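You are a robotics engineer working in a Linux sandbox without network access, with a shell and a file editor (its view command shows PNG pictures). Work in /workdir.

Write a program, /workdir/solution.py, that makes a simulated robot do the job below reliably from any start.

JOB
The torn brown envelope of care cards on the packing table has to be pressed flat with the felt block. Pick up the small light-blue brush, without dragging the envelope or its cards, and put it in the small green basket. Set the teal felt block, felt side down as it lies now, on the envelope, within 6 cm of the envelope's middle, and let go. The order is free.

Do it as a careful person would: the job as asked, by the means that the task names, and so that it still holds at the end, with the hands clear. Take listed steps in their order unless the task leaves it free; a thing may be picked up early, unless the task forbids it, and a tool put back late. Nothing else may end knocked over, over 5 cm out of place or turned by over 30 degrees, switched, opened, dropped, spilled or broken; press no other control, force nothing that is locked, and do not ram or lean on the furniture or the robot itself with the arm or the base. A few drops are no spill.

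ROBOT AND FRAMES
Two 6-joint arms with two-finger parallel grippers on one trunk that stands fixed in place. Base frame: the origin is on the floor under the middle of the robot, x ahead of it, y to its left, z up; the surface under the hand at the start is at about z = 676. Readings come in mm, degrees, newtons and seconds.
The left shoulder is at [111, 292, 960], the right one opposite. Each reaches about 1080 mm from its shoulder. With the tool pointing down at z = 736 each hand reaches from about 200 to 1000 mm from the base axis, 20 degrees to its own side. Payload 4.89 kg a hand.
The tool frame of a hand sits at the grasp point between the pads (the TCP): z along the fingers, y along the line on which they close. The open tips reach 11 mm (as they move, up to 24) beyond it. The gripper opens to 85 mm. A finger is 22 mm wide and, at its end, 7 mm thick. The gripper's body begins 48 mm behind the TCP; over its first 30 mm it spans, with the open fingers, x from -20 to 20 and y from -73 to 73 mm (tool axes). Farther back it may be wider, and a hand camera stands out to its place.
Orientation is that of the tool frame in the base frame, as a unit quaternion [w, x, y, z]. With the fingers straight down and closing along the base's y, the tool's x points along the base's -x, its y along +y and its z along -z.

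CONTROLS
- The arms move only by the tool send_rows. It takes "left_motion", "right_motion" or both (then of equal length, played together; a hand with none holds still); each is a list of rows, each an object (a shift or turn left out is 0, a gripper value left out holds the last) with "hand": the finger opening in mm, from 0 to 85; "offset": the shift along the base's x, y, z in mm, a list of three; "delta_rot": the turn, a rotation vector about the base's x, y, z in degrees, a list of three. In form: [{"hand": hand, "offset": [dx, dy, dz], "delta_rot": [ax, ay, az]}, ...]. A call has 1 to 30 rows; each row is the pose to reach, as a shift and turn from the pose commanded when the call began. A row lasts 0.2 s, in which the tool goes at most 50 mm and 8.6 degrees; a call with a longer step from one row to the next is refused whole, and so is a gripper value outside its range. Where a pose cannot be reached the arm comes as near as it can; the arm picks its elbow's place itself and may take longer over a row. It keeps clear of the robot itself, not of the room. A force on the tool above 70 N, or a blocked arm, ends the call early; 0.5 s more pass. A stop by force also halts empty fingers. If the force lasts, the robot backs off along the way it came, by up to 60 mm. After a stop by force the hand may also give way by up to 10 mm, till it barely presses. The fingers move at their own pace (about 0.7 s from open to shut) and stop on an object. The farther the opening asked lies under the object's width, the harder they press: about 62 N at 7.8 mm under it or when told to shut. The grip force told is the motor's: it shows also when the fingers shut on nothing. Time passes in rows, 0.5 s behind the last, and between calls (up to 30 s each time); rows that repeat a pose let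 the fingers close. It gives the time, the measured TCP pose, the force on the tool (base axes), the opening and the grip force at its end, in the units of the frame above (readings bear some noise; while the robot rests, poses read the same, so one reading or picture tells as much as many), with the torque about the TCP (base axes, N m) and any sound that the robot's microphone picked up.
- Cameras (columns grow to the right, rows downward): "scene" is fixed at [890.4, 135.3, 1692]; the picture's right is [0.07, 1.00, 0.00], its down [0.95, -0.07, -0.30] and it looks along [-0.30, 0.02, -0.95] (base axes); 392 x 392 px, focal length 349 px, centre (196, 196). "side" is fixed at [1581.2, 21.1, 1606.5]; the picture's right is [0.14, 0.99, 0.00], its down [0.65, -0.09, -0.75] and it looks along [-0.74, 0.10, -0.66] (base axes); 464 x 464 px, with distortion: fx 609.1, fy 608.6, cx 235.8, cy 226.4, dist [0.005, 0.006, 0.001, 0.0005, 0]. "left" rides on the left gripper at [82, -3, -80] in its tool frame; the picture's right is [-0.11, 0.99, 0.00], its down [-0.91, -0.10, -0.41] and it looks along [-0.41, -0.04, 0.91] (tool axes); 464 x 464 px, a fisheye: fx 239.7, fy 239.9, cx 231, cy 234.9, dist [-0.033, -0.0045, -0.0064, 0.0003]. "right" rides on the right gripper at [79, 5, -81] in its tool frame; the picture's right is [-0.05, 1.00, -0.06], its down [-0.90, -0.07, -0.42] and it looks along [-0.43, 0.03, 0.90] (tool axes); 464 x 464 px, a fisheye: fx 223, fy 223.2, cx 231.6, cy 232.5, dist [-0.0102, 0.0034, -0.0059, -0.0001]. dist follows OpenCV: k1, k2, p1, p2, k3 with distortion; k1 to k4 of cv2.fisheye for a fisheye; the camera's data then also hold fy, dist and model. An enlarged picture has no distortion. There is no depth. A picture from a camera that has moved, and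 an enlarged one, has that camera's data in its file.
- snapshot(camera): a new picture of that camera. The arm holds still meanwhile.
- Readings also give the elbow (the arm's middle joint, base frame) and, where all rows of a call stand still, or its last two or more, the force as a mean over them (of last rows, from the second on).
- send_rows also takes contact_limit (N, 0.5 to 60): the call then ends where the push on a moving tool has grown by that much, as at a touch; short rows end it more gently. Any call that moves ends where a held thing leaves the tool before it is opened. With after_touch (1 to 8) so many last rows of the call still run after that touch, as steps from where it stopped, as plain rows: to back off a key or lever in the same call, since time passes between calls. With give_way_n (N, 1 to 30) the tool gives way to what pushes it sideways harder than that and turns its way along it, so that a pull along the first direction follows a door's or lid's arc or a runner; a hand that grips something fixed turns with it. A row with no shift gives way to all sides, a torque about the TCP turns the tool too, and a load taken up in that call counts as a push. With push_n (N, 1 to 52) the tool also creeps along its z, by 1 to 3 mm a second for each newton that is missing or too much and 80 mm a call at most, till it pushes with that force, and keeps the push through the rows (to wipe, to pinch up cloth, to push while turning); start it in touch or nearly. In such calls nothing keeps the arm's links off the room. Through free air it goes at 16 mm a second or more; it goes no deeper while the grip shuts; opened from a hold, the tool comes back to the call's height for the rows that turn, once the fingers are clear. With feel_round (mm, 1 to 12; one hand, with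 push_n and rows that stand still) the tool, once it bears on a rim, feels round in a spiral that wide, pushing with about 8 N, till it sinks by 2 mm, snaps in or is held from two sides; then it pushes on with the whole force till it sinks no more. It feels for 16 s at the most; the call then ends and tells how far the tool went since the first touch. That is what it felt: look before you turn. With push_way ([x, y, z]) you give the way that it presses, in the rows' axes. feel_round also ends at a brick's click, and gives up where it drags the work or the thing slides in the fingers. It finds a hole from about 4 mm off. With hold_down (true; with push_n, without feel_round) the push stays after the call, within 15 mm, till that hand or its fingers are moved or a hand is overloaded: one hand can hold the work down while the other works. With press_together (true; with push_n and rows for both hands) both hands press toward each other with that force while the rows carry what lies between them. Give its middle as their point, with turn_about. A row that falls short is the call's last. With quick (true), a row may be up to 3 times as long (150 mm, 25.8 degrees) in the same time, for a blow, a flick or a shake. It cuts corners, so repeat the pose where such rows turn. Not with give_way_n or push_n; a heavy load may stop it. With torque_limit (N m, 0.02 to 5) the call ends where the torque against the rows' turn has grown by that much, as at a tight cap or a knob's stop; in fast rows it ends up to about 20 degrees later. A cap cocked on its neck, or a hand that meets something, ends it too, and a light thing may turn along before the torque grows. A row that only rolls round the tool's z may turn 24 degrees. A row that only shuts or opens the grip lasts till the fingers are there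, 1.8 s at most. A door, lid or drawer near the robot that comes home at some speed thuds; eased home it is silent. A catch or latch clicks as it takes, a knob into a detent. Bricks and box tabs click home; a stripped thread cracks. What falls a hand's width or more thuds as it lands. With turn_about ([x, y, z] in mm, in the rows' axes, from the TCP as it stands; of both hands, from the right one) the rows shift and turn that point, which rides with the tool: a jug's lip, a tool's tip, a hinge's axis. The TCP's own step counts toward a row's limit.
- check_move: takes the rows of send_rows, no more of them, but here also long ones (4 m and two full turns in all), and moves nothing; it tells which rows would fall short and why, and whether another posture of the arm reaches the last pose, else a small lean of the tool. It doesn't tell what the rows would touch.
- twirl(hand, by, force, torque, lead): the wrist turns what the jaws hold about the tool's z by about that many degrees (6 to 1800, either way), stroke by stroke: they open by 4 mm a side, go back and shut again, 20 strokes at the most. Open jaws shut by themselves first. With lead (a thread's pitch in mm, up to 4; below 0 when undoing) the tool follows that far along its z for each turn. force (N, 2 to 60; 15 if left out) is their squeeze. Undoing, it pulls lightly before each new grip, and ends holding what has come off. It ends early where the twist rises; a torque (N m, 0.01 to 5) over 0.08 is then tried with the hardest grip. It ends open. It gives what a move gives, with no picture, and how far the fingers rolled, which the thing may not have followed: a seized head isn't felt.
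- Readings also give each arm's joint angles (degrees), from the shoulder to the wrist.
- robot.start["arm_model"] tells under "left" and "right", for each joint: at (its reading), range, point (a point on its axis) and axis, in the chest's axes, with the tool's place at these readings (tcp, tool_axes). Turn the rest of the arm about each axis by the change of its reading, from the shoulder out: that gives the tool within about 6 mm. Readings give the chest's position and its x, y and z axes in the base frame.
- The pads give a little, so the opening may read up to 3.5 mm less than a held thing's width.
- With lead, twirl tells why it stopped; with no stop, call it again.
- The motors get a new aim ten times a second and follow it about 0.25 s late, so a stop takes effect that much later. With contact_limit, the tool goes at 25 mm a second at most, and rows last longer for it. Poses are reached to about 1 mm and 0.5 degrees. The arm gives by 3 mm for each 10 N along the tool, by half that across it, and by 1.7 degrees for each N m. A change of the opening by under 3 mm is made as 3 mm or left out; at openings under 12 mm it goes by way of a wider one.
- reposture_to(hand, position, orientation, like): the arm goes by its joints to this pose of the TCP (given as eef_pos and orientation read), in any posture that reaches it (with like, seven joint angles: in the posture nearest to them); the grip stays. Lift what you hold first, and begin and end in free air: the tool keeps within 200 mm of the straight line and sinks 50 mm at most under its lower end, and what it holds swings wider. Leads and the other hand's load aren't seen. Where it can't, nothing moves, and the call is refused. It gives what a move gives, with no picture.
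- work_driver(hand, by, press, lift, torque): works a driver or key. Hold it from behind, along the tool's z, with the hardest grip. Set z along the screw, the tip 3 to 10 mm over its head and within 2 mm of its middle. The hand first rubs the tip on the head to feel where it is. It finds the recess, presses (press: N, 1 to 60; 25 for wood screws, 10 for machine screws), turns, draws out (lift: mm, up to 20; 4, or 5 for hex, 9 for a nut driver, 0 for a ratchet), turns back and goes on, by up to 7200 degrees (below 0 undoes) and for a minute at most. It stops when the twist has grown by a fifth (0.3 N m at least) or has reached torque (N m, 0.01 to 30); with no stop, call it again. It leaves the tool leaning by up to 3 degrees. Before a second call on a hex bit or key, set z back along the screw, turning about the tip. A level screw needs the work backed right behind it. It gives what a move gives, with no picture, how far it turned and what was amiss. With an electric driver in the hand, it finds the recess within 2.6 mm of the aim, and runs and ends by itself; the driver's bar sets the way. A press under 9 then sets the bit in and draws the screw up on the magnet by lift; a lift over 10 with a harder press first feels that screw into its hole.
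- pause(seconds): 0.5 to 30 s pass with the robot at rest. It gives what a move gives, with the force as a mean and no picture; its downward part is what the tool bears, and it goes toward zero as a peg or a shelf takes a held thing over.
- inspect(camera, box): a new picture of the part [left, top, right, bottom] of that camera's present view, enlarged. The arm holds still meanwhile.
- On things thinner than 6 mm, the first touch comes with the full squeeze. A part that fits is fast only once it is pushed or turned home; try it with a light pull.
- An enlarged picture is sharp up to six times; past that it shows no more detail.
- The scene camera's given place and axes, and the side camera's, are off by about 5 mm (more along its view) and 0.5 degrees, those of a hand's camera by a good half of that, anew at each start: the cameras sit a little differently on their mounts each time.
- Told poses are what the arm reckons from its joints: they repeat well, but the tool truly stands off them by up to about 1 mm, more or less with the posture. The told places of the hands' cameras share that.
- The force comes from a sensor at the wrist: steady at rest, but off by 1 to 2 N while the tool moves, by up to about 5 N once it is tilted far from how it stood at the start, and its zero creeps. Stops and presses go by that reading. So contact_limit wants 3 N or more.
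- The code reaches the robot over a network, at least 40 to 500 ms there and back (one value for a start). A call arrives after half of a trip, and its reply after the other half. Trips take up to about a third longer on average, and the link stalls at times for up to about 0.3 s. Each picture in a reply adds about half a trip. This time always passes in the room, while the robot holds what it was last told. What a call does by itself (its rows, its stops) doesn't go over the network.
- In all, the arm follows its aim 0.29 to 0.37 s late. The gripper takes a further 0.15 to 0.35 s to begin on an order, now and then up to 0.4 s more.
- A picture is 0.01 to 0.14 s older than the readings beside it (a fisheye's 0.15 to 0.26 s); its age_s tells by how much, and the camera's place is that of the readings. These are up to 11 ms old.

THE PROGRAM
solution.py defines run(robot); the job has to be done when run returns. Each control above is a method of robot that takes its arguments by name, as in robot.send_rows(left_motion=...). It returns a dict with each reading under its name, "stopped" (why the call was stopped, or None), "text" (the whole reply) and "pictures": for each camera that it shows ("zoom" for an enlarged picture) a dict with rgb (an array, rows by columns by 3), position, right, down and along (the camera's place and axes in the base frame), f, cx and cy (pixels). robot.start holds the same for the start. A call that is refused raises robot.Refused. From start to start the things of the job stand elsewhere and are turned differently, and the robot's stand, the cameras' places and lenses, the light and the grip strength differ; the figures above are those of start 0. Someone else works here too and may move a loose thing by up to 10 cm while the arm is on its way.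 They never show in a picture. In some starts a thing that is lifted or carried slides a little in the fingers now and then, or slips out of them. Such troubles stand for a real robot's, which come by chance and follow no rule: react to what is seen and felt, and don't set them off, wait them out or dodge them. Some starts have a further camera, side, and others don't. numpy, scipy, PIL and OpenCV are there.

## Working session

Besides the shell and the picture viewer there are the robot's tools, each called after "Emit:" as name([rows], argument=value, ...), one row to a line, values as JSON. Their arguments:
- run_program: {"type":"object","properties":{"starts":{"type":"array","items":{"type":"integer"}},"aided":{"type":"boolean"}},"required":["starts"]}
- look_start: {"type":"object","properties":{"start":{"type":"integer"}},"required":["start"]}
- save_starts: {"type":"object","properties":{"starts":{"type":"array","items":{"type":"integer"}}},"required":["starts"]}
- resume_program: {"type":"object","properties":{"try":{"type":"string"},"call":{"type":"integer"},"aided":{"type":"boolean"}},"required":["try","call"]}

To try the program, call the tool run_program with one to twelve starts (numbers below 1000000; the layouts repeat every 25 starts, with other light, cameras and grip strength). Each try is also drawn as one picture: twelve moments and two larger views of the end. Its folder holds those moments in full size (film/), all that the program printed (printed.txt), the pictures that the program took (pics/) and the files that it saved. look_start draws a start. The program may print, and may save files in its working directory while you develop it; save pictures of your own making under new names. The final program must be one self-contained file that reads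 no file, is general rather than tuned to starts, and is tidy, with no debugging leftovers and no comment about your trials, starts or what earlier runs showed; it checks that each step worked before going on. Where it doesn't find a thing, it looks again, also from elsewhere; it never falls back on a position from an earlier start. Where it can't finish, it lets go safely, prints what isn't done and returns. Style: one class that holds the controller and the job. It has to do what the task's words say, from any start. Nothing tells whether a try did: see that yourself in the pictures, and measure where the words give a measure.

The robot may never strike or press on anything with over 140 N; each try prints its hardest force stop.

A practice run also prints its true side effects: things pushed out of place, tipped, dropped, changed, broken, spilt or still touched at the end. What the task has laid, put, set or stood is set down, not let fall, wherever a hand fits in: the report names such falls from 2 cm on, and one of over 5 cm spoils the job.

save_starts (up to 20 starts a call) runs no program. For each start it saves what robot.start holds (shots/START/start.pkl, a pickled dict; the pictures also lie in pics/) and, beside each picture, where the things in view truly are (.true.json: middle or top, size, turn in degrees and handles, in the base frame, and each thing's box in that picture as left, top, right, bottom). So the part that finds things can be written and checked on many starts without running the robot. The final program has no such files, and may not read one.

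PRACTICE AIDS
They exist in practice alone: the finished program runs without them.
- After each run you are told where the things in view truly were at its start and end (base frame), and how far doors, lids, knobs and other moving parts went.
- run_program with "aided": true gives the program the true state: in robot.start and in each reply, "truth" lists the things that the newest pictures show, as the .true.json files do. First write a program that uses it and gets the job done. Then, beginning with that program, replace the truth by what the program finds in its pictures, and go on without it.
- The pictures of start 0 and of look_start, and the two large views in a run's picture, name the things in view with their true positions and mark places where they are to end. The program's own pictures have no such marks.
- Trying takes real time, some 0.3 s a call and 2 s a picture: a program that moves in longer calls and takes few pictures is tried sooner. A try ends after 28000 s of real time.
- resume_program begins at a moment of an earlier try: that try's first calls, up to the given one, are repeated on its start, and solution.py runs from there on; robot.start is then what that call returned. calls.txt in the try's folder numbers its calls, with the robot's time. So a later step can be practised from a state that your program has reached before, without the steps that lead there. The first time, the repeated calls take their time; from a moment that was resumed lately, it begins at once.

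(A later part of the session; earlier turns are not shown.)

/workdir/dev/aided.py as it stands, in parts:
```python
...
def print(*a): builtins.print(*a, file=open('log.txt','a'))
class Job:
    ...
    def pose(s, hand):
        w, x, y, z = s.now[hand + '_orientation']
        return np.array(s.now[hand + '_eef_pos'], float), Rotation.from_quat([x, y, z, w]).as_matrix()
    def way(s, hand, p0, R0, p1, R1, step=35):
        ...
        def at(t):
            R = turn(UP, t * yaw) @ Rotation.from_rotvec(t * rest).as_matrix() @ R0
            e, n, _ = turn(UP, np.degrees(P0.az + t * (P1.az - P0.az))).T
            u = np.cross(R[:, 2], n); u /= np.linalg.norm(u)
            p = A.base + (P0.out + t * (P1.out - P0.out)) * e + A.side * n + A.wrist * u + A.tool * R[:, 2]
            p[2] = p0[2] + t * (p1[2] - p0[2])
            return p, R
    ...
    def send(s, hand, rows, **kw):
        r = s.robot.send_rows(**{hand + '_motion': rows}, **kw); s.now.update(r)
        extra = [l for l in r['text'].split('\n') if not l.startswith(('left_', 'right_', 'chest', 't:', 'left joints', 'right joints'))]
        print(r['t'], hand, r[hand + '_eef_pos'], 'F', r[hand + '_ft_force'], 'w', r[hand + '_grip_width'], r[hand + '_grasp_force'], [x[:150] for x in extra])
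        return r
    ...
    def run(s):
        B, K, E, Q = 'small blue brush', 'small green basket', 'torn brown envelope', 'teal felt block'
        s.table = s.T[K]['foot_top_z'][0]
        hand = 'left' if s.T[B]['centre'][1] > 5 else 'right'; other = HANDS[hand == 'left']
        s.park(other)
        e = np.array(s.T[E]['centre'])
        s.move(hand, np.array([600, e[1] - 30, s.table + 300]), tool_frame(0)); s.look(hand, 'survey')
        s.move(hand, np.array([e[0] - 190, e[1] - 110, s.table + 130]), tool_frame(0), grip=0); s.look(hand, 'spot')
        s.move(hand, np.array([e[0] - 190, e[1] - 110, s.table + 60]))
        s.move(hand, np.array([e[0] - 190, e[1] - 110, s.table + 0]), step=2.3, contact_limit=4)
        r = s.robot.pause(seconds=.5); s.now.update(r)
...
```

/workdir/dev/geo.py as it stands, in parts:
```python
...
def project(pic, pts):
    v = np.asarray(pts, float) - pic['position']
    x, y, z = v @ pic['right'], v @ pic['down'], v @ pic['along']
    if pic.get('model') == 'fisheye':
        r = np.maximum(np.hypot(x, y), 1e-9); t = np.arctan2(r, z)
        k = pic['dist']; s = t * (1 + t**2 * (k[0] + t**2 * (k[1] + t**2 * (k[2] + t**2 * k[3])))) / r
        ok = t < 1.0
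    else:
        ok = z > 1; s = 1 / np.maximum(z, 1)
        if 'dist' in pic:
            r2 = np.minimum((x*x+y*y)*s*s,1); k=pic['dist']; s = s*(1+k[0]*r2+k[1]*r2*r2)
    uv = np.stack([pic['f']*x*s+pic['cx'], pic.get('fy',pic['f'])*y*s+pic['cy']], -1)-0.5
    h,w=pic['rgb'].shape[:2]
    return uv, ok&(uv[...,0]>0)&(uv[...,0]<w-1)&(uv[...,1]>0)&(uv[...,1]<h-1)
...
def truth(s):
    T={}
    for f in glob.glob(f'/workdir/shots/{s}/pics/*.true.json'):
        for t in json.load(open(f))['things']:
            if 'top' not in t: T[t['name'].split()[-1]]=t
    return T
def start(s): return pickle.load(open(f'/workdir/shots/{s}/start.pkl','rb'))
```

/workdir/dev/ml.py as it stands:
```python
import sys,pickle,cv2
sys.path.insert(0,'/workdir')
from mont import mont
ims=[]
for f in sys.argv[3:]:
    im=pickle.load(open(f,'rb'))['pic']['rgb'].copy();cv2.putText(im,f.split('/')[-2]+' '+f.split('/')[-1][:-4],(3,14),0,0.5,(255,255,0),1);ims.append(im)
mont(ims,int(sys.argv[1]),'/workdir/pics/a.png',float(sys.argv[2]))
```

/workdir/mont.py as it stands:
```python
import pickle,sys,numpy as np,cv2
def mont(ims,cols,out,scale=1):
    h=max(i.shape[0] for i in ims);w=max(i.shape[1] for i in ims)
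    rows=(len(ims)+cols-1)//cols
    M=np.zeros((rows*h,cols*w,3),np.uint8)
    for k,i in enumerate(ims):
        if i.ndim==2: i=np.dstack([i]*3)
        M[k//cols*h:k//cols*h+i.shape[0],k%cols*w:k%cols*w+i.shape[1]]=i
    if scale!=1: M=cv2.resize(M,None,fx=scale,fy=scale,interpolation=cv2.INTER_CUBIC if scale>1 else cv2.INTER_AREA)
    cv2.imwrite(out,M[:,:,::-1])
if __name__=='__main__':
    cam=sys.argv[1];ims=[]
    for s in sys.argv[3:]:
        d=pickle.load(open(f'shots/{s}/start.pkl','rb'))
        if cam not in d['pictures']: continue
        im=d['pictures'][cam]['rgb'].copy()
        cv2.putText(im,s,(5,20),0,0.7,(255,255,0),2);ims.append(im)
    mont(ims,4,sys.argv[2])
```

```bash
cd /workdir; cat > dev/ev.py <<'E'
import sys,re,ast
for d in sys.argv[1:]:
    print('==',d);last={}
    for l in open(d+'/log.txt'):
        if l.startswith('look'):
            tag=l.split()[1];T=ast.literal_eval(l[l.index('{'):]);ch={k:v for k,v in T.items() if k in last and (max(abs(a-b) for a,b in zip(v[0],last[k][0]))>1.5)}
            if ch: print('  ',tag,str(ch).replace('.0','').replace("'",""))
            last=T
        elif l.startswith(('plan','TOUCH')): print('  ',l.strip()[:60])
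        elif "['" in l or '["' in l: print('  ',re.sub('the force on the tool changed by.*','touch',l.strip())[:230])
E
python3 dev/ev.py runs/005_start{5,6,7,8} | grep -v plan; grep -h TOUCH runs/005*/log.txt | cut -c1-11 | tr '\n' ' '; python3 dev/ev.py runs/005_start{3,4,10} | grep -v -e plan -e TOUCH -e block -e touch
```

```text
== runs/005_start5
   16.8 right [728.5, -127.5, 724.2] F [0.3, 0.1, 0.8] w 0.0 28.9 ["stopped in row 20 (right hand): touch
   TOUCH 24.200000000000045 [0.4, 0.2, 0.3] 0.0
   held { brush: ([969, -69, 743], 19, 1)}
   basket { brush: ([601, -236, 813], 88, 6)}
   50.4 right [602.0, -281.8, 802.7] F [0.6, -0.4, 0.5] w 26.8 0.1 ['stopped in row 4 (right hand): the held thing left the tool; the commanded pose is now the measured one']
   52.1 right [602.4, -281.8, 799.7] F [0.8, 0.3, 0.3] w 9.2 48.5 ["stopped in row 4 (right hand): touch
   54.1 right [601.6, -282.4, 797.6] F [1.1, 0.2, 1.2] w 9.2 48.9 ["stopped in row 5 (right hand): touch
   down { brush: ([616, -308, 760], 104, 156)}
   inbasket { brush: ([603, -454, 718], -94, 1), basket: ([604, -214, 729], 94, 0)}
   heldblock { block: ([754, 74, 794], -45, 8)}
   env { block: ([918, -18, 798], -4, 8)}
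   95.5 right [914.7, -17.5, 754.0] F [2.4, 0.8, 1.2] w 36.7 48.1 ["stopped in row 6 (right hand): touch
   done { block: ([918, -16, 721], -2, 1), velope: ([915, -20, 702], None, None)}
== runs/005_start6
   17.4 left [674.1, 15.2, 776.3] F [0.4, -0.2, 1.0] w 0.0 23.4 ["stopped in row 21 (left hand): touch
   TOUCH 23.399999999999977 [0.0, 0.1, 0.9] 0.0
   held { brush: ([920, 74, 796], 23, 1)}
   45.2 left [878.7, 56.2, 871.3] F [0.1, -0.4, 0.1] w 30.8 0.0 ['heard: thud', 'stopped in row 5 (left hand): the held thing left the tool; the commanded pose is now the measured one']
   basket { brush: ([895, 76, 772], 19, 1)}
   59.6 left [546.4, -177.1, 781.9] F [-0.1, 0.1, 1.5] w 0.0 20.7 ["stopped in row 14 (left hand): touch
   inbasket {basket: ([542, -131, 782], 92, 0)}
   heldblock { block: ([584, 200, 862], 111, 0)}
   env { block: ([863, 125, 864], 111, 0)}
   98.5 left [864.5, 125.1, 797.6] F [0.1, 0.5, 1.2] w 39.5 29.9 ["stopped in row 8 (left hand): touch
   done { brush: ([895, 71, 772], 18, 1),  block: ([869, 124, 776], 111, 2)}
== runs/005_start7
   15.0 right [735.1, -79.1, 762.2] F [-0.2, 0.6, 0.4] w 0.0 72.5 ["stopped in row 20 (right hand): touch
   TOUCH 24.200000000000045 [-0.3, 0.5, 0.1] 0.0
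   held { brush: ([972, -28, 781], 14, 1)}
   basket { brush: ([568, -172, 846], -96, 6)}
   50.6 right [574.8, -126.8, 773.4] F [-1.3, 1.1, 1.0] w 38.4 73.8 ["stopped in row 10 (right hand): touch
   down { brush: ([569, -172, 762], -96, 1)}
   heldblock { block: ([701, 14, 846], 92, 0)}
   76.4 right [785.5, 24.4, 862.2] F [1.6, -0.5, 0.2] w 28.9 1.2 ['stopped in row 5 (right hand): the held thing left the tool; the commanded pose is now the measured one']
   env { block: ([726, 26, 757], 85, 0)}
   done {velope: ([916, 41, 741], None, None)}
== runs/005_start8
   17.1 left [638.3, -51.3, 721.4] F [0.6, -1.9, 0.6] w 0.0 28.9 ["stopped in row 21 (left hand): touch
   TOUCH 23.399999999999977 [0.1, -1.7, 0.0] 0.0
   held { brush: ([874, 6, 734], 16, 6)}
   53.7 left [505.3, -184.4, 781.5] F [0.6, -0.6, 0.2] w 13.1 1.7 ['stopped in row 6 (left hand): the held thing left the tool; the commanded pose is now the measured one']
   59.1 left [505.3, -184.8, 761.1] F [0.2, -1.0, 0.4] w 0.0 29.1 ["stopped in row 22 (left hand): touch
   block { brush: ([481, -150, 719], 90, 1)}
   heldblock { block: ([436, 255, 803], 35, 0)}
   env { block: ([828, 59, 799], 15, 0)}
   100.7 left [828.6, 59.1, 738.4] F [0.1, -0.9, 1.0] w 38.1 35.4 ["stopped in row 12 (left hand): touch
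   done { block: ([828, 59, 717], 15, 1)}
TOUCH 23.39 TOUCH 23.29 TOUCH 23.5  TOUCH 23.79 TOUCH 23.5  TOUCH 24.29 TOUCH 23.5  TOUCH 24.20 TOUCH 23.39 TOUCH 24.20 TOUCH 23.39 TOUCH 24.10 == runs/005_start3
   held { brush: ([1050, 39, 720], 17, 2)}
   basket { brush: ([694, -113, 790], -93, 2)}
   down { brush: ([694, -113, 709], -93, 1)}
   inbasket { brush: ([698, -112, 699], -94, 1)}
== runs/005_start4
   held { brush: ([996, 84, 808], 23, 1)}
   basket { brush: ([610, -123, 879], 96, 3)}
   down { brush: ([611, -123, 789], 96, 2)}
   62.4 left [614.2, -172.1, 938.5] F [0.8, 0.9, -0.7] w 85.2 0.1 ['left hand out of reach, approached as far as the arm can: row 3 (row 3: joint 3 at its end (1 is at the shoulder); short by 8.0 mm and 0.0 degrees)']
== runs/005_start10
   held { brush: ([945, 7, 726], 23, 1)}
   basket { brush: ([599, -185, 797], 89, 4)}
   down { brush: ([599, -185, 705], 89, 4)}
   57.4 left [596.6, -229.0, 847.9] F [0.0, 0.6, 0.0] w 85.0 0.0 ['left hand out of reach, approached as far as the arm can: row 3 (row 3: joint 3 at its end (1 is at the shoulder); short by 14.0 mm and 0.0 degrees)']
```

```bash
cd /workdir; python3 dev/ml.py 5 0.7 runs/005_start5/look{07,08,09,10,15}*.pkl runs/005_start8/look{06,07,08,09,10}*.pkl; sed -n '/look basket/,/look inbasket/p' runs/005_start5/log.txt | grep -v err | cut -c1-110
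```

```text
look basket {' brush': ([601.0, -236.0, 813.0], 88.0, 6), ' block': ([755.0, 73.0, 719.0], -44.0, 0), 'velope'
50.4 right [602.0, -281.8, 802.7] F [0.6, -0.4, 0.5] w 26.8 0.1 ['stopped in row 4 (right hand): the held thin
52.1 right [602.4, -281.8, 799.7] F [0.8, 0.3, 0.3] w 9.2 48.5 ["stopped in row 4 (right hand): the force on t
54.1 right [601.6, -282.4, 797.6] F [1.1, 0.2, 1.2] w 9.2 48.9 ["stopped in row 5 (right hand): the force on t
look down {' brush': ([616.0, -308.0, 760.0], 104.0, 156), ' block': ([755.0, 73.0, 719.0], -44.0, 0), 'velope
57.1 right [602.0, -281.5, 797.6] F [0.9, 0.1, 1.1] w 52.7 0.1 []
60.1 right [602.1, -281.7, 917.4] F [0.8, 0.6, 0.1] w 52.7 0.0 []
62.3 right [602.2, -281.7, 917.5] F [0.7, 0.4, 0.2] w 84.8 0.0 []
look inbasket {' brush': ([603.0, -454.0, 718.0], -94.0, 1), ' block': ([755.0, 73.0, 719.0], -44.0, 0), 'velo
```

View /workdir/pics/a.png

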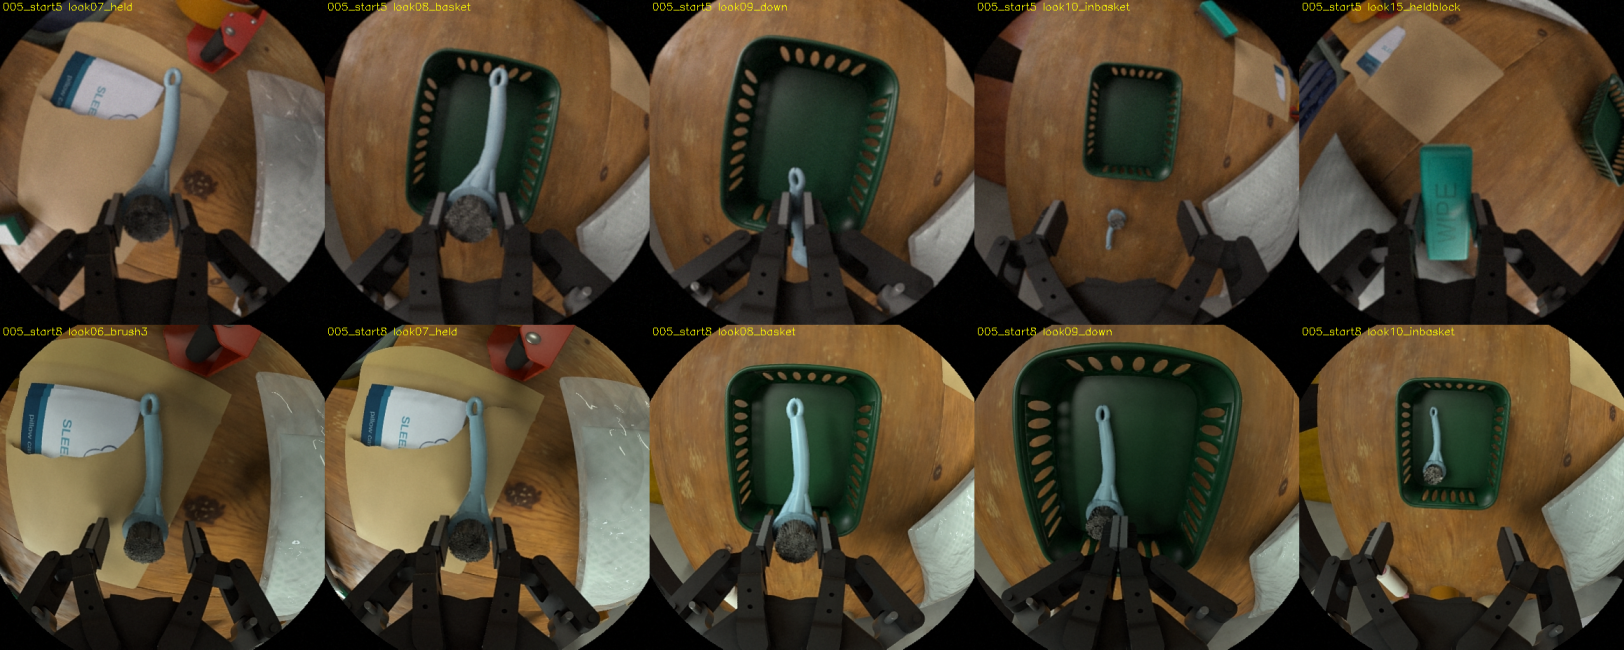

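```bash
cd /workdir; python3 dev/ev.py runs/005_start* | grep -E '^==|^   (survey|spot|env0|brush.?|mid|block.?) ' | tr '\n' ' '; echo; cat > dev/col.py <<'E'
from geo import *
from collections import defaultdict
def rot(y): y=np.radians(y);return np.array([[np.cos(y),-np.sin(y),0],[np.sin(y),np.cos(y),0],[0,0,1]])
S=defaultdict(list)
def add(k,pic,P):
    uv,ok=project(pic,P)
    if ok.mean()<.9: return
    uv=np.round(uv[ok]).astype(int);c=np.log(pic['rgb'][uv[:,1],uv[:,0]].astype(float)+6)
    S[k].append(np.median(np.c_[c[:,0]-c[:,1],c[:,2]-c[:,1],np.exp(c[:,1])-6],0));return S[k][-1]
def grid(a,b,z): return np.array([[x,y,z] for x in np.linspace(*a,9) for y in np.linspace(*b,5)])
def things(pic,T,which,pre):
    for n in which:
        t=T.get(n)
        if t is None: continue
        c=np.array(t['centre'])
        if n=='block': add(pre+n,pic,c+grid((-35,35),(-10,10),t['size'][2]/2)@rot(t['yaw']).T)
        if n=='basket': add(pre+n,pic,c+grid((-50,50),(-35,35),-20)@rot(t['yaw']).T)
        if n=='brush': add(pre+n,pic,c+grid((0,30),(-3,1),-7)@rot(t['yaw']).T)
        if n=='pillow': add(pre+n,pic,c+grid((-100,100),(-200,-100),30))
        if n=='envelope':
            e=add(pre+n,pic,c+grid((-80,0),(-40,50),0));w=add(pre+'wood',pic,c+grid((-150,-135),(-70,70),0));add(pre+'card',pic,c+grid((55,85),(-10,20),0))
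            if e is not None and w is not None: S[pre+'env-wood'].append([*(e-w)[:2],np.log(e[2]/w[2])*100])
for f in glob.glob('/workdir/runs/005*/look*.pkl'):
    d=pickle.load(open(f,'rb'));T={k.split()[-1]:v for k,v in d['truth'].items() if k!='quilted pillow'}
    things(d['pic'],T,{'survey':['block','basket','pillow'],'brush':['brush','envelope'],'brush2':['brush'],'env0':['envelope'],'block':['block'],'inbasket':['basket']}.get(d['tag'],[]),'hand ')
for s in list(range(26))+[28,53,78]:
    if s==22: continue
    d=start(s)
    for c in('scene','side'): things(d['pictures'][c],truth(s),['block','basket','brush','envelope'],c+' ')
for k in sorted(S):
    v=np.array(S[k]);print(f'{k:16s}',*[np.round(np.percentile(v[:,i],[0,10,50,90,100]),2 if i<2 else 0) for i in range(3)])
E
cd dev; python3 col.py
```

```text
== runs/005_start1 == runs/005_start10 == runs/005_start11 == runs/005_start12 == runs/005_start2 == runs/005_start3 == runs/005_start4 == runs/005_start5 == runs/005_start6 == runs/005_start7 == runs/005_start8    block { brush: ([481, -150, 719], 90, 1)} == runs/005_start9 
hand basket      [-0.82 -0.7  -0.46 -0.28 -0.25] [-0.46 -0.4  -0.29 -0.17 -0.13] [41. 53. 70. 82. 93.]
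hand block       [-1.75 -1.67 -1.34 -1.06 -0.87] [-0.29 -0.26 -0.18 -0.09 -0.04] [140. 158. 192. 216. 235.]
hand brush       [-0.27 -0.23 -0.13  0.    0.05] [-0.17 -0.13  0.03  0.07  0.11] [120. 137. 165. 181. 215.]
hand card        [-0.11 -0.07 -0.01  0.07  0.08] [-0.03 -0.02  0.    0.06  0.08] [163. 174. 211. 253. 255.]
hand env-wood    [-0.22 -0.18 -0.13 -0.1   0.13] [-0.24 -0.04  0.03  0.12  0.24] [ 26.  27.  36.  61. 133.]
hand envelope    [0.02 0.1  0.16 0.23 0.28] [-0.41 -0.38 -0.31 -0.23 -0.2 ] [121. 150. 172. 190. 209.]
hand pillow      [-0.15 -0.11 -0.06  0.04  0.07] [-0.08 -0.08 -0.07  0.    0.03] [132. 161. 192. 228. 231.]
hand wood        [0.06 0.18 0.29 0.4  0.45] [-0.56 -0.49 -0.33 -0.22 -0.04] [ 46.  93. 112. 134. 146.]
scene basket     [-0.71 -0.64 -0.39 -0.29 -0.23] [-0.38 -0.36 -0.26 -0.18 -0.1 ] [ 50.  57.  79.  90. 103.]
scene block      [-1.5  -1.4  -0.93 -0.47 -0.01] [-0.29 -0.26 -0.12 -0.04  0.01] [154. 174. 204. 246. 255.]
scene brush      [-0.19 -0.14 -0.05  0.11  0.22] [-0.35 -0.21 -0.04  0.07  0.13] [129. 139. 165. 232. 248.]
scene card       [-0.07 -0.06  0.    0.04  0.1 ] [-0.26 -0.04  0.    0.06  0.12] [146. 205. 228. 254. 255.]
scene env-wood   [-0.27 -0.25 -0.2  -0.18 -0.16] [0.03 0.06 0.18 0.23 0.28] [27. 33. 41. 57. 70.]
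scene envelope   [0.08 0.1  0.16 0.23 0.24] [-0.4  -0.38 -0.31 -0.22 -0.17] [134. 145. 172. 191. 222.]
scene wood       [0.26 0.31 0.37 0.45 0.49] [-0.61 -0.56 -0.48 -0.37 -0.28] [ 98.  99. 110. 125. 142.]
side basket      [-0.87 -0.77 -0.4  -0.06  0.03] [-0.46 -0.45 -0.28 -0.04  0.05] [ 57.  62.  73. 136. 174.]
side block       [-2.05 -1.71 -1.08 -0.43  0.  ] [-0.31 -0.27 -0.14 -0.05  0.  ] [148. 173. 190. 235. 255.]
side brush       [-0.24 -0.19 -0.1   0.11  0.26] [-0.38 -0.24  0.01  0.1   0.13] [133. 136. 179. 220. 238.]
side card        [-0.11 -0.07  0.    0.07  0.12] [-0.1  -0.04  0.03  0.09  0.12] [165. 197. 220. 243. 253.]
side env-wood    [-0.27 -0.25 -0.19 -0.13 -0.1 ] [-0.01  0.01  0.14  0.27  0.3 ] [21. 26. 37. 57. 61.]
side envelope    [0.05 0.1  0.17 0.26 0.27] [-0.48 -0.35 -0.3  -0.21 -0.17] [137. 146. 161. 197. 212.]
side wood        [0.21 0.27 0.36 0.47 0.51] [-0.76 -0.57 -0.4  -0.3  -0.22] [ 87.  94. 112. 131. 157.]
```

```bash
cd /workdir/dev; cat > shape.py <<'E'
from geo import *
def load(f):
    p={k:(np.array(v) if isinstance(v,list) else v) for k,v in json.load(open(f+'.json')).items()};p['rgb']=cv2.imread(f+'.png')[:,:,::-1].copy();return p
def rot(y): y=np.radians(y);return np.array([[np.cos(y),-np.sin(y),0],[np.sin(y),np.cos(y),0],[0,0,1]])
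c=np.array([940,124,676.]);R=rot(21);out=[]
for f,mode in(('001_zoom','top'),('002_zoom','top'),('015_zoom','side')):
    p=load('/workdir/runs/003_start0/pics/'+f)
    U,V=np.meshgrid(np.arange(-80,80,.125),np.arange(28,-28,-.125) if mode=='top' else np.arange(48,-8,-.125))
    P=np.stack([U,V,0*U+14],-1) if mode=='top' else np.stack([U,0*U,V],-1)
    uv,ok=project(p,c+P@R.T);im=cv2.remap(p['rgb'],uv.astype(np.float32),None,cv2.INTER_LINEAR)
    g=(np.abs(U%10)<.06)|(np.abs(V%10)<.06);im[g]=im[g]*.5+np.array([0,120,0]);im[(abs(U)<.06)|(abs(V)<.06)]=(255,0,0);out.append(im)
cv2.imwrite('/workdir/pics/a.png',np.vstack([out[0],out[2]])[:,:,::-1])
E
python3 shape.py
```

```text
(no output)
```

View /workdir/pics/a.png

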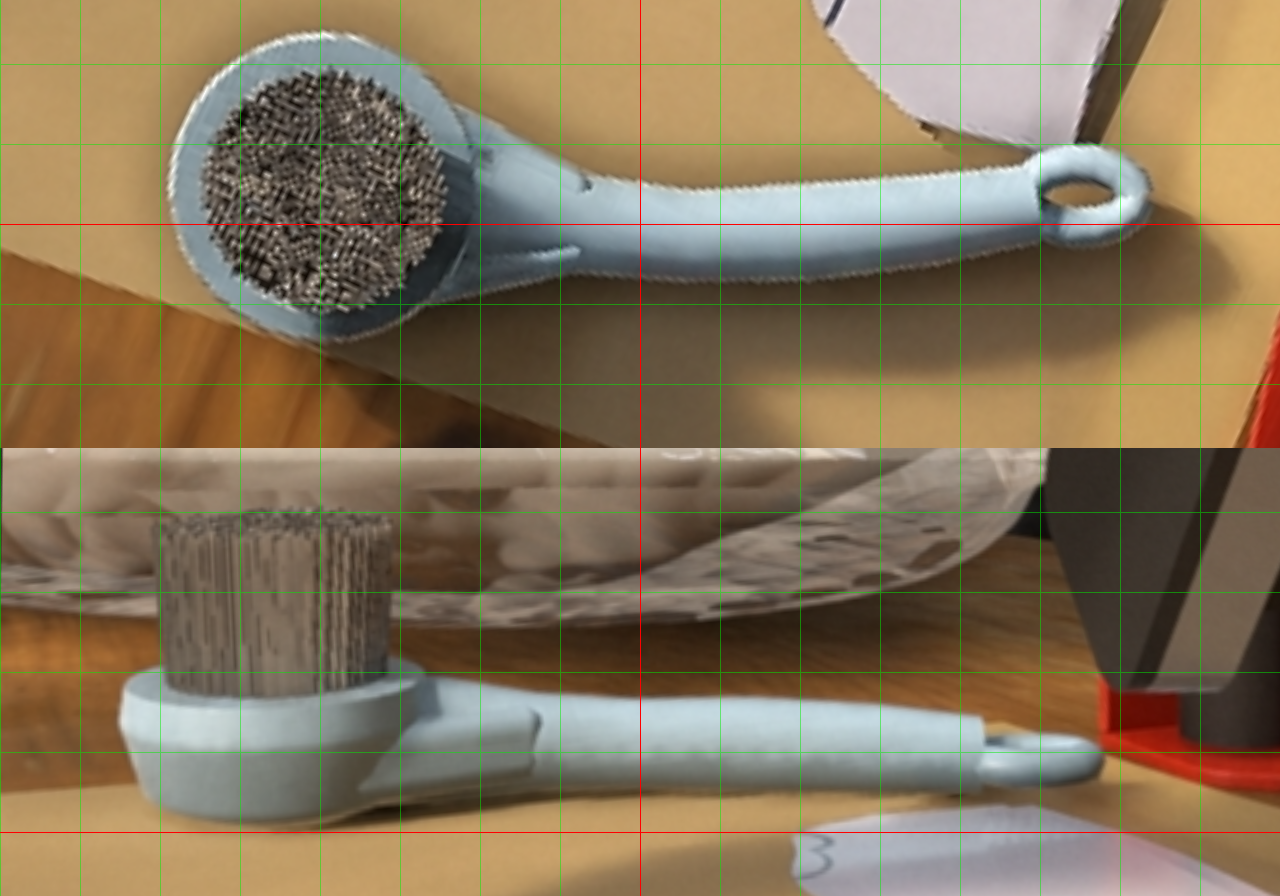

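```bash
cd /workdir/dev; cat > p1_base.py <<'E'
"""Put the small blue brush in the green basket and set the felt block on the envelope.

Units are mm, degrees and newtons, in the robot's base frame. A thing is a namespace with
kind, at (its middle, or the middle of the brush's head, at the height of its foot), yaw,
roll (which face is down) and scale (its size against the nominal shape).
"""
import itertools
from types import SimpleNamespace

import cv2
import numpy as np
from scipy.optimize import minimize
from scipy.spatial import cKDTree
from scipy.spatial.transform import Rotation

HANDS = ('left', 'right')
AHEAD, LEFT, UP = np.eye(3)

# Nominal sizes; the scale of each thing is measured in the pictures.
HEAD, TUFT, HANDLE = 39.0, 29.0, 103.5    # brush: head and tuft across, head's axis to handle's end
BLOCK = np.array([105.0, 38.6, 36.0])
FELT = 7.0
BASKET = np.array([182.0, 143.5, 57.5])
BASKET_FLOOR = np.array([153.0, 115.0, 4.5])
ENVELOPE = np.array([243.0, 172.0, 2.0])

# Per kind: radius, height of its outline, turn that maps it on itself, grain of a fine view,
# and width of the band round its outline in which contrast counts.
KINDS = {
    'brush': SimpleNamespace(radius=125, height=13, period=360, grain=0.8, band=6),
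    'block': SimpleNamespace(radius=70, height=30, period=180, grain=0.8, band=8),
    'basket': SimpleNamespace(radius=135, height=55, period=180, grain=1.4, band=12),
    'envelope': SimpleNamespace(radius=175, height=1, period=180, grain=1.8, band=9),
    'fingertips': SimpleNamespace(radius=25, height=0, period=360, grain=0.3, band=3),
}


# ---------------------------------------------------------------- geometry

def turn(axis, angle):
    return Rotation.from_rotvec(np.radians(angle) * axis).as_matrix()


def wrap(angle, period=360):
    return (angle + period / 2) % period - period / 2


def unit(vector):
    return vector / np.linalg.norm(vector)


def apart(a, b):
    """Distance between two places, seen from above."""
    return float(np.hypot(a[0] - b[0], a[1] - b[1]))


def changed(thing, **fields):
    return SimpleNamespace(**{**vars(thing), **fields})


def tool_frame(yaw, lean=0):
    """Fingers down, leant about their closing line, with the hand camera on the side opposite yaw."""
    return turn(UP, yaw) @ turn(LEFT, -lean) @ np.diag([-1.0, 1.0, -1.0])


def tip_reach(opening):
    """How far the fingertips, which swing on an arc, reach beyond the TCP."""
    return 24.0 - 57.15 * (1 - np.sqrt(1 - (opening / 114.3 - 0.092) ** 2))


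def ring(length, width, z, corner=None, count=6):
    """Points round a level rectangle with round corners; a circle if corner is left out."""
    corner = width / 2 if corner is None else corner
    angle = (np.arange(4 * count) + 0.5) * np.pi / (2 * count)
    way = np.c_[np.cos(angle), np.sin(angle)]
    flat = np.sign(way) * [length / 2 - corner, width / 2 - corner] + corner * way
    return np.c_[flat, np.full(len(flat), z)]


def nominal_parts():
    """For each kind, the convex parts that show its colour."""
    angle = np.arange(8) * np.pi / 4
    cuts = [np.c_[np.full(8, x), y + wide * np.cos(angle), z + high * np.sin(angle)]
            for x, y, z, wide, high in ((15, -3, 9, 12.5, 7), (33, -5, 8.5, 6, 6), (58, -5.8, 8.5, 6, 6),
                                        (88, -2, 7.5, 4.7, 4.7), (97, -1, 6.5, 6, 2.5), (HANDLE, -1, 6.5, 2, 2))]
    head = np.r_[ring(32, 32, 0), ring(HEAD, HEAD, 12), ring(38, 38, 17)]
    return {
        'brush': [head] + [np.r_[a, b] for a, b in zip(cuts, cuts[1:])],
        'tuft': [np.r_[ring(TUFT, TUFT, 17), ring(TUFT, TUFT, 38)]],
        'block': [np.r_[ring(*BLOCK[:2], FELT, 3, 2), ring(*BLOCK[:2], BLOCK[2] - 1, 3, 2)]],
        'basket': [np.r_[ring(*BASKET_FLOOR[:2] + 4, 0, 16), ring(*BASKET[:2], BASKET[2] - 2, 24)]],
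        'envelope': [ring(*ENVELOPE[:2], 1, 1, 1)],
        'fingertips': [np.r_[ring(22, 14, 0, 0.5, 1), ring(22, 14, 37, 0.5, 1)]],
    }


PARTS = nominal_parts()


def placed(thing, points):
    """Points of a nominal shape, carried to where the thing is."""
    if thing.roll:
        pivot = UP * (HEAD if thing.kind == 'brush' else BLOCK[2]) / 2
        points = (points - pivot) @ turn(AHEAD, thing.roll).T + pivot
    cos, sin = np.cos(np.radians(thing.yaw)), np.sin(np.radians(thing.yaw))
    return thing.at + thing.scale * points @ np.array([[cos, sin, 0], [-sin, cos, 0], [0, 0, 1]])


def gripper_balls(opening, camera):
    """Balls (x, y, z, radius) in the tool frame that fill the fingers, the gripper and its camera."""
    tip, half = tip_reach(opening), opening / 2
    finger = [(x, half + 4, tip - back, 5.5) for x in (-6, 6) for back in (5, 14)]
    finger += [(x, half + 6, tip - back, 8) for x in (-4, 4) for back in (23, 34)]
    finger += [(x, half + y, tip - 46, 11) for x in (-7, 7) for y in (9, 23)]
    finger += [(x, half * 0.6 + y, tip - 66, 13) for x in (-7, 7) for y in (12, 36)]
    finger += [(0, half * 0.25 + y, -72, 22) for y in (10, 40)]
    body = [(0, 0, -100, 38), (0, 0, -140, 42), (0, 0, -190, 45), (*camera, 26), (*(camera * 0.6 - 45 * UP), 16)]
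    return np.array(finger + [(x, -y, z, r) for x, y, z, r in finger] + body)


# ---------------------------------------------------------------- pictures

def project(picture, points):
    """Pixel places of points, and which of them lie in the picture."""
    rays = points - picture['position']
    x, y, z = (rays @ picture[axis] for axis in ('right', 'down', 'along'))
    if picture.get('model') == 'fisheye':
        off = np.maximum(np.hypot(x, y), 1e-9)
        angle = np.arctan2(off, z)
        factor = angle * np.polyval([*picture['dist'][::-1], 1], angle ** 2) / off
        inside = angle < 1.0
    else:
        factor, inside = 1 / np.maximum(z, 1), z > 1
        if 'dist' in picture:
            square = np.minimum((x * x + y * y) * factor ** 2, 1)
            factor = factor * (1 + picture['dist'][0] * square + picture['dist'][1] * square ** 2)
    column = picture['f'] * x * factor + picture['cx'] - 0.5
    row = picture.get('fy', picture['f']) * y * factor + picture['cy'] - 0.5
    rows, columns = picture['rgb'].shape[:2]
    inside &= (column > 0) & (column < columns - 1) & (row > 0) & (row < rows - 1)
    return np.stack([column, row], -1).astype(np.float32), inside


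def make_view(picture, balls):
    """A picture with layers: log red/green, log blue/green, log green, and 1 where no ball hides the room."""
    free = np.ones(picture['rgb'].shape[:2], np.float32)
    circle = ring(2, 2, 0, count=3)[:, :2]
    for ball in balls:
        ray, radius = ball[:3] - picture['position'], 1.15 * ball[3] + 1
        if np.linalg.norm(ray) > 1.3 * radius and unit(ray) @ picture['along'] > 0.3:
            across = unit(np.cross(ray, picture['down']))
            rim = ball[:3] + radius * circle @ np.array([across, np.cross(unit(ray), across)])
            cv2.fillConvexPoly(free, cv2.convexHull(project(picture, rim)[0]).astype(np.int32), 0)
    red, green, blue = cv2.split(np.log(cv2.GaussianBlur(picture['rgb'].astype(np.float32), (0, 0), 0.7) + 6))
    return {**picture, 'layers': cv2.merge([red - green, blue - green, green, free])}


def level_grid(middle, half, grain):
    """A square of points on the level of middle, rows along x and columns along y."""
    steps = grain * np.arange(-int(half / grain), int(half / grain) + 1)
    return middle + steps[:, None, None] * AHEAD + steps[None, :, None] * LEFT


def from_above(view, grid):
    """The view's red, blue and light layers at the grid's points, and where they are seen."""
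    pixels, inside = project(view, grid)
    red, blue, light, free = cv2.split(cv2.remap(view['layers'], pixels, None, cv2.INTER_LINEAR))
    return red, blue, light, (inside & (free > 0.99)).astype(np.float32)


def blur(image, seen, sigma):
    return cv2.GaussianBlur(image * seen, (0, 0), sigma) / (cv2.GaussianBlur(seen, (0, 0), sigma) + 1e-4)


def ramp(value, zero, one):
    return np.clip((value - zero) / (one - zero), 0, 1)


def likeness(kind, view, grid):
    """How much each grid point looks like that kind (-1 to 1), the same against its surroundings, and what is seen."""
    red, blue, light, seen = from_above(view, grid)
    grain = grid[1, 0, 0] - grid[0, 0, 0]
    band = KINDS[kind].band / grain
    if kind == 'brush':
        cool = ramp(red - 0.4 * blue, 0.22, -0.12)
        like = cool * ramp(red + blue, -0.55, -0.3) * ramp(red - blue, -0.75, -0.5) * ramp(light, 4.0, 4.6)
    elif kind == 'block':
        teal = 0.4 * ramp(red, 0.15, 0.0) + 0.6 * ramp(red, -0.1, -0.6)
        like = teal * ramp(blue - 0.4 * red, -0.12, 0.0) * ramp(blue, 0.2, 0.08) * ramp(light, 3.4, 3.9)
    elif kind == 'basket':
        green = 0.5 * ramp(red, 0.18, 0.03) + 0.5 * ramp(red + blue, -0.05, -0.3) * ramp(red, 0.1, -0.05)
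        like = green * ramp(blue - 0.4 * red, 0.25, 0.12) * ramp(light, 5.2, 4.8)
        size = int(7 / grain) * 2 + 1
        like = cv2.morphologyEx(like * seen, cv2.MORPH_CLOSE, cv2.getStructuringElement(cv2.MORPH_ELLIPSE, (size, size)))
    elif kind == 'envelope':
        pale = np.clip(light, 3.8, None) - 2 * np.clip(red, 0.1, 0.6)
        like = ramp(pale - blur(pale, seen, 2 * band), -0.07, 0.07) * (0.5 + 0.5 * ramp(red - blue, 0.1, 0.25))
    else:
        like = ramp(red - 0.4 * blue + 0.25 * light, 1.6, 1.25)
    like = (2 * like - 1).astype(np.float32)
    return like, (like - blur(like, seen, band)) * seen, seen


def silhouette(thing, eye, grid):
    """The grid points that the thing's coloured parts cover, as seen from eye (0 to 1)."""
    grain, corner = grid[1, 0, 0] - grid[0, 0, 0], grid[0, 0]
    parts = [(placed(thing, part), 255) for part in PARTS[thing.kind]]
    if thing.kind == 'brush':
        foot, face = placed(thing, np.array([0 * UP, 17 * UP]))
        if (eye - face) @ (face - foot) > 0:
            parts.append((placed(thing, PARTS['tuft'][0]), 0))
    fine = np.zeros((3 * len(grid), 3 * len(grid)), np.uint8)
    for points, value in parts:
        cast = eye + (points - eye) * ((eye[2] - corner[2]) / np.maximum(eye[2] - points[:, 2:], 5))
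        cells = ((cast - corner)[:, 1::-1] * 3 / grain + 1) * 16
        cv2.fillConvexPoly(fine, cv2.convexHull(cells.astype(np.int32)), value, cv2.LINE_8, 4)
    return cv2.resize(fine, grid.shape[:2], interpolation=cv2.INTER_AREA).astype(np.float32) / 255


def fit(guess, view, freedom=4):
    """Adjust x, y, yaw and scale (the first so many) till the outline matches the view.

    The result tells how well it matches (quality, up to 1) and how much of it is in view (shown).
    """
    kind = KINDS[guess.kind]
    middle = placed(guess, np.array([42.0 * (guess.kind == 'brush'), 0, kind.height]))
    grid = level_grid(middle, kind.radius + 25 - apart(middle, guess.at), kind.grain)
    like, contrast, seen = likeness(guess.kind, view, grid)

    def varied(steps):
        x, y, yaw, scale = np.r_[steps, np.zeros(4 - freedom)] * [kind.band / 2, kind.band / 2, 4, 0.05]
        return changed(guess, at=guess.at + [x, y, 0], yaw=guess.yaw + yaw,
                       scale=float(np.clip(guess.scale + scale, 0.78, 1.25)))

    best = minimize(lambda steps: -float((silhouette(varied(steps), view['position'], grid) * contrast).sum()),
                    np.zeros(freedom), method='Nelder-Mead',
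                    options={'initial_simplex': np.r_[np.zeros((1, freedom)), np.eye(freedom)],
                             'xatol': 0.04, 'fatol': 2, 'maxfev': 220})
    thing = varied(best.x)
    mask = silhouette(thing, view['position'], grid)
    edge = mask - cv2.GaussianBlur(mask, (0, 0), kind.band / kind.grain)
    weight = float((np.abs(edge) * seen).sum()) + 1e-6
    return changed(thing, quality=float((edge * like * seen).sum()) / weight,
                   shown=weight / (float(np.abs(edge).sum()) + 1e-3))


def guesses(name, view, middle, half, scales, count=3):
    """The likeliest places for a thing of that kind within half of middle, which is at its foot's height."""
    kind = KINDS[name]
    grain = 2.5 * kind.grain
    grid = level_grid(middle + kind.height * UP, half + kind.radius, grain)
    contrast = likeness(name, view, grid)[1]
    patch = level_grid(kind.height * UP, kind.radius, grain)
    found = []
    for yaw, scale in itertools.product(range(0, kind.period, 9), scales):
        thing = SimpleNamespace(kind=name, at=np.zeros(3), yaw=yaw, scale=scale, roll=0)
        match = cv2.matchTemplate(contrast, silhouette(thing, 1e5 * UP, patch), cv2.TM_CCORR)
        _, score, _, (column, row) = cv2.minMaxLoc(match)
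        place = grid[row + len(patch) // 2, column + len(patch) // 2] - kind.height * UP
        found.append((score / scale, changed(thing, at=place)))
    kept = []
    for _, thing in sorted(found, key=lambda item: -item[0]):
        if len(kept) < count and all(apart(thing.at, other.at) > 0.3 * kind.radius for other in kept):
            kept.append(thing)
    return kept
E
cat > tv.py <<'E'
from p1_base import *
import glob,pickle,time,sys
from geo import truth,start
sys.path.insert(0,'/workdir');from mont import mont
def true_thing(name,T):
    t=T[name];c=np.array(t['centre']);tb=T['basket']['foot_top_z'][0]
    if name=='envelope':
        C=np.array(t['corners']);d=C[2]+C[3]-C[0]-C[1]
        return SimpleNamespace(kind=name,at=np.r_[C.mean(0)[:2],tb],yaw=np.degrees(np.arctan2(d[1],d[0])),scale=np.linalg.norm(d)/2/ENVELOPE[0],roll=0)
    sc=t['size'][0]/{'brush':123,'block':BLOCK[0],'basket':BASKET[0]}[name]
    if name=='brush': c=c-turn(UP,t['yaw'])[:,0]*42*sc
    c[2]-=t['size'][2]/2-2.5*(name=='brush')
    return SimpleNamespace(kind=name,at=c,yaw=t['yaw'],scale=sc,roll=0)
def handview(d):
    h=d['cam'];n=d['now'];w,x,y,z=n[h+'_orientation'];R=Rotation.from_quat([x,y,z,w]).as_matrix();p=np.array(n[h+'_eef_pos'])
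    B=gripper_balls(n[h+'_grip_width'],R.T@(d['pic']['position']-p));B[:,:3]=p+B[:,:3]@R.T
    return make_view(d['pic'],B),p,R
def draw(t,view,label=''):
    k=KINDS[t.kind];m=placed(t,np.array([42.*(t.kind=='brush'),0,k.height]));grid=level_grid(m,k.radius+25-apart(m,t.at),k.grain)
    like,c,seen=likeness(t.kind,view,grid);im=cv2.remap(view['rgb'],project(view,grid)[0],None,cv2.INTER_LINEAR)
    e=np.dstack([((like*.5+.5)*255).astype(np.uint8)]*3);e[seen==0]=(0,0,120)
    M=(silhouette(t,view['position'],grid)>.5).astype(np.uint8);o=(M-cv2.erode(M,np.ones((3,3))))>0;e[o]=(255,0,0)
    out=cv2.resize(np.hstack([im,e]),(380,190),interpolation=cv2.INTER_AREA);cv2.putText(out,label,(2,12),0,.4,(255,255,0),1);return out
if __name__=='__main__':
    name=sys.argv[1];ims=[]
    for tag in sys.argv[2:]:
        rows=[]
        if tag in('scene','side'): items=[(s,make_view(start(s)['pictures'][tag],[]),truth(s),np.eye(3)) for s in list(range(22))+[23,24,25,28,53,78]]
        else:
            items=[]
            for f in sorted(glob.glob(f'/workdir/runs/005*/look*_{tag}.pkl')):
                d=pickle.load(open(f,'rb'));v,p,R=handview(d);items.append((f.split('/')[-2][9:],v,{k.split()[-1]:x for k,x in d['truth'].items()},R))
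        t0=time.time()
        for s,v,T,R in items:
            tt=true_thing(name,T);wide=tag in('scene','side','survey')
            G=guesses(name,v,np.array([680,0,tt.at[2]]) if wide else tt.at+[30,-20,0],480 if wide else 130,(.9,1,1.1))
            F=sorted([fit(g,v) for g in G],key=lambda t:-t.quality*t.shown**.5);t=F[0]
            e=R.T@(t.at-tt.at);oth=max([x.quality*x.shown**.5 for x in F if apart(x.at,tt.at)>30]+[0])
            rows.append([e[0],e[1],wrap(t.yaw-tt.yaw,KINDS[name].period),100*(t.scale/tt.scale-1),100*t.quality,100*t.shown,100*oth]);ims.append((t.quality,draw(t,v,f'{s} {tag} {t.quality:.2f}')))
        print(name,tag,'%.1fs'%((time.time()-t0)/len(items)))
        for lab,c in zip('x y yaw sc q shown oth'.split(),np.array(rows).T): print('  %5s'%lab,*['%3.0f'%x for x in c])
    mont([i for q,i in sorted(ims,key=lambda x:x[0])[:16]],4,f'/workdir/pics/{name}.png')
E
python3 tv.py brush env0 brush brush2 brush3 inbasket
```

```text
brush env0 0.2s
      x  -3   2  -1  -3   2   0  -0  -0  -4   2  -4   1
      y   2  -2   1  -1  -4   3  -1  -3  -2   2  -0   0
    yaw   0   0   0   0  -1   1   1   0   0  -0   1   0
     sc  -2  -1   1  -0   1  -2   0  -2  -3   1  -0  -1
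      q  69  73  59  72  67  63  64  73  72  73  75  63
  shown 100 100 100 100 100 100 100 100 100 100 100 100
    oth  42  46  32  40  40  33  34  43  43  43  44  41
brush brush 0.2s
      x  -3   0  -2  -5   0   0  -1  -1  -4  -2  -5  -2
      y   2  -2   1  -3  -5   2   0  -2  -3   0  -0  -3
    yaw   0  -0  -0  -1  -1  -0   0   0  -1  -1   0  -0
     sc  -1   0   2   1   3  -2   1  -0  -1   4   1   1
      q  73  69  63  74  72  68  72  64  72  75  75  65
  shown 100 100 100 100 100 100 100 100 100 100 100 100
    oth  44  43  37  47  41  43  32  42  47  47  43  47
brush brush2 0.2s
      x  -3  -0  -2  -4  -0  -0  -2  -0  -4  -3  -4  -3
      y   2  -2   1  -3  -4   2   0  -2  -3  -0  -0  -2
    yaw   0  -0  -0  -1  -1  -0   0   0  -1  -1   0  -1
     sc  -2   1   1   1   2  -2   1  -0  -2   4  -1   2
      q  74  74  67  77  75  75  76  61  75  78  77  68
  shown 100 100 100 100 100 100 100 100 100 100 100 100
    oth  44  41  39  49  45  44  38  40  50  49  44  47
brush brush3 0.2s
      x  -1  -0  -1  -3   1  -0  -1   2  -2  -3  -2  -3
      y   2  -2   1  -2  -4   2   0  -2  -3  -0   0  -2
    yaw   0  -0  -0  -0  -1  -0   0  -0  -1  -1   1  -0
     sc  -4   0  -1  -0   2  -2   1  -2  -3   5  -3   4
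      q  73  75  69  77  69  69  78  54  69  80  63  68
  shown 100 100 100  99  99 100 100 100 100  99 100  99
    oth  44  45  40  52  42  37  41  39  51  49  43  48
brush inbasket 0.2s
      x  -5   0  -4  -5  -1  -0  -2  -4 -233  -3 -143  -1
      y   1  -3   1  -3  -4   2  -0  -2  14   1  24  -2
    yaw  -1  -0   0  -1  -0  -0  -0  -1 -154  -1 -166   0
     sc   2   1   2   4   6   2   3  -3  17   7  30   6
      q  70  77  73  71  69  67  59  64   6  66  11  58
  shown 100 100 100 100 100 100 100 100  54 100  99 100
    oth  41  48  40  41  43  40  33  43   5  40  11  30
```

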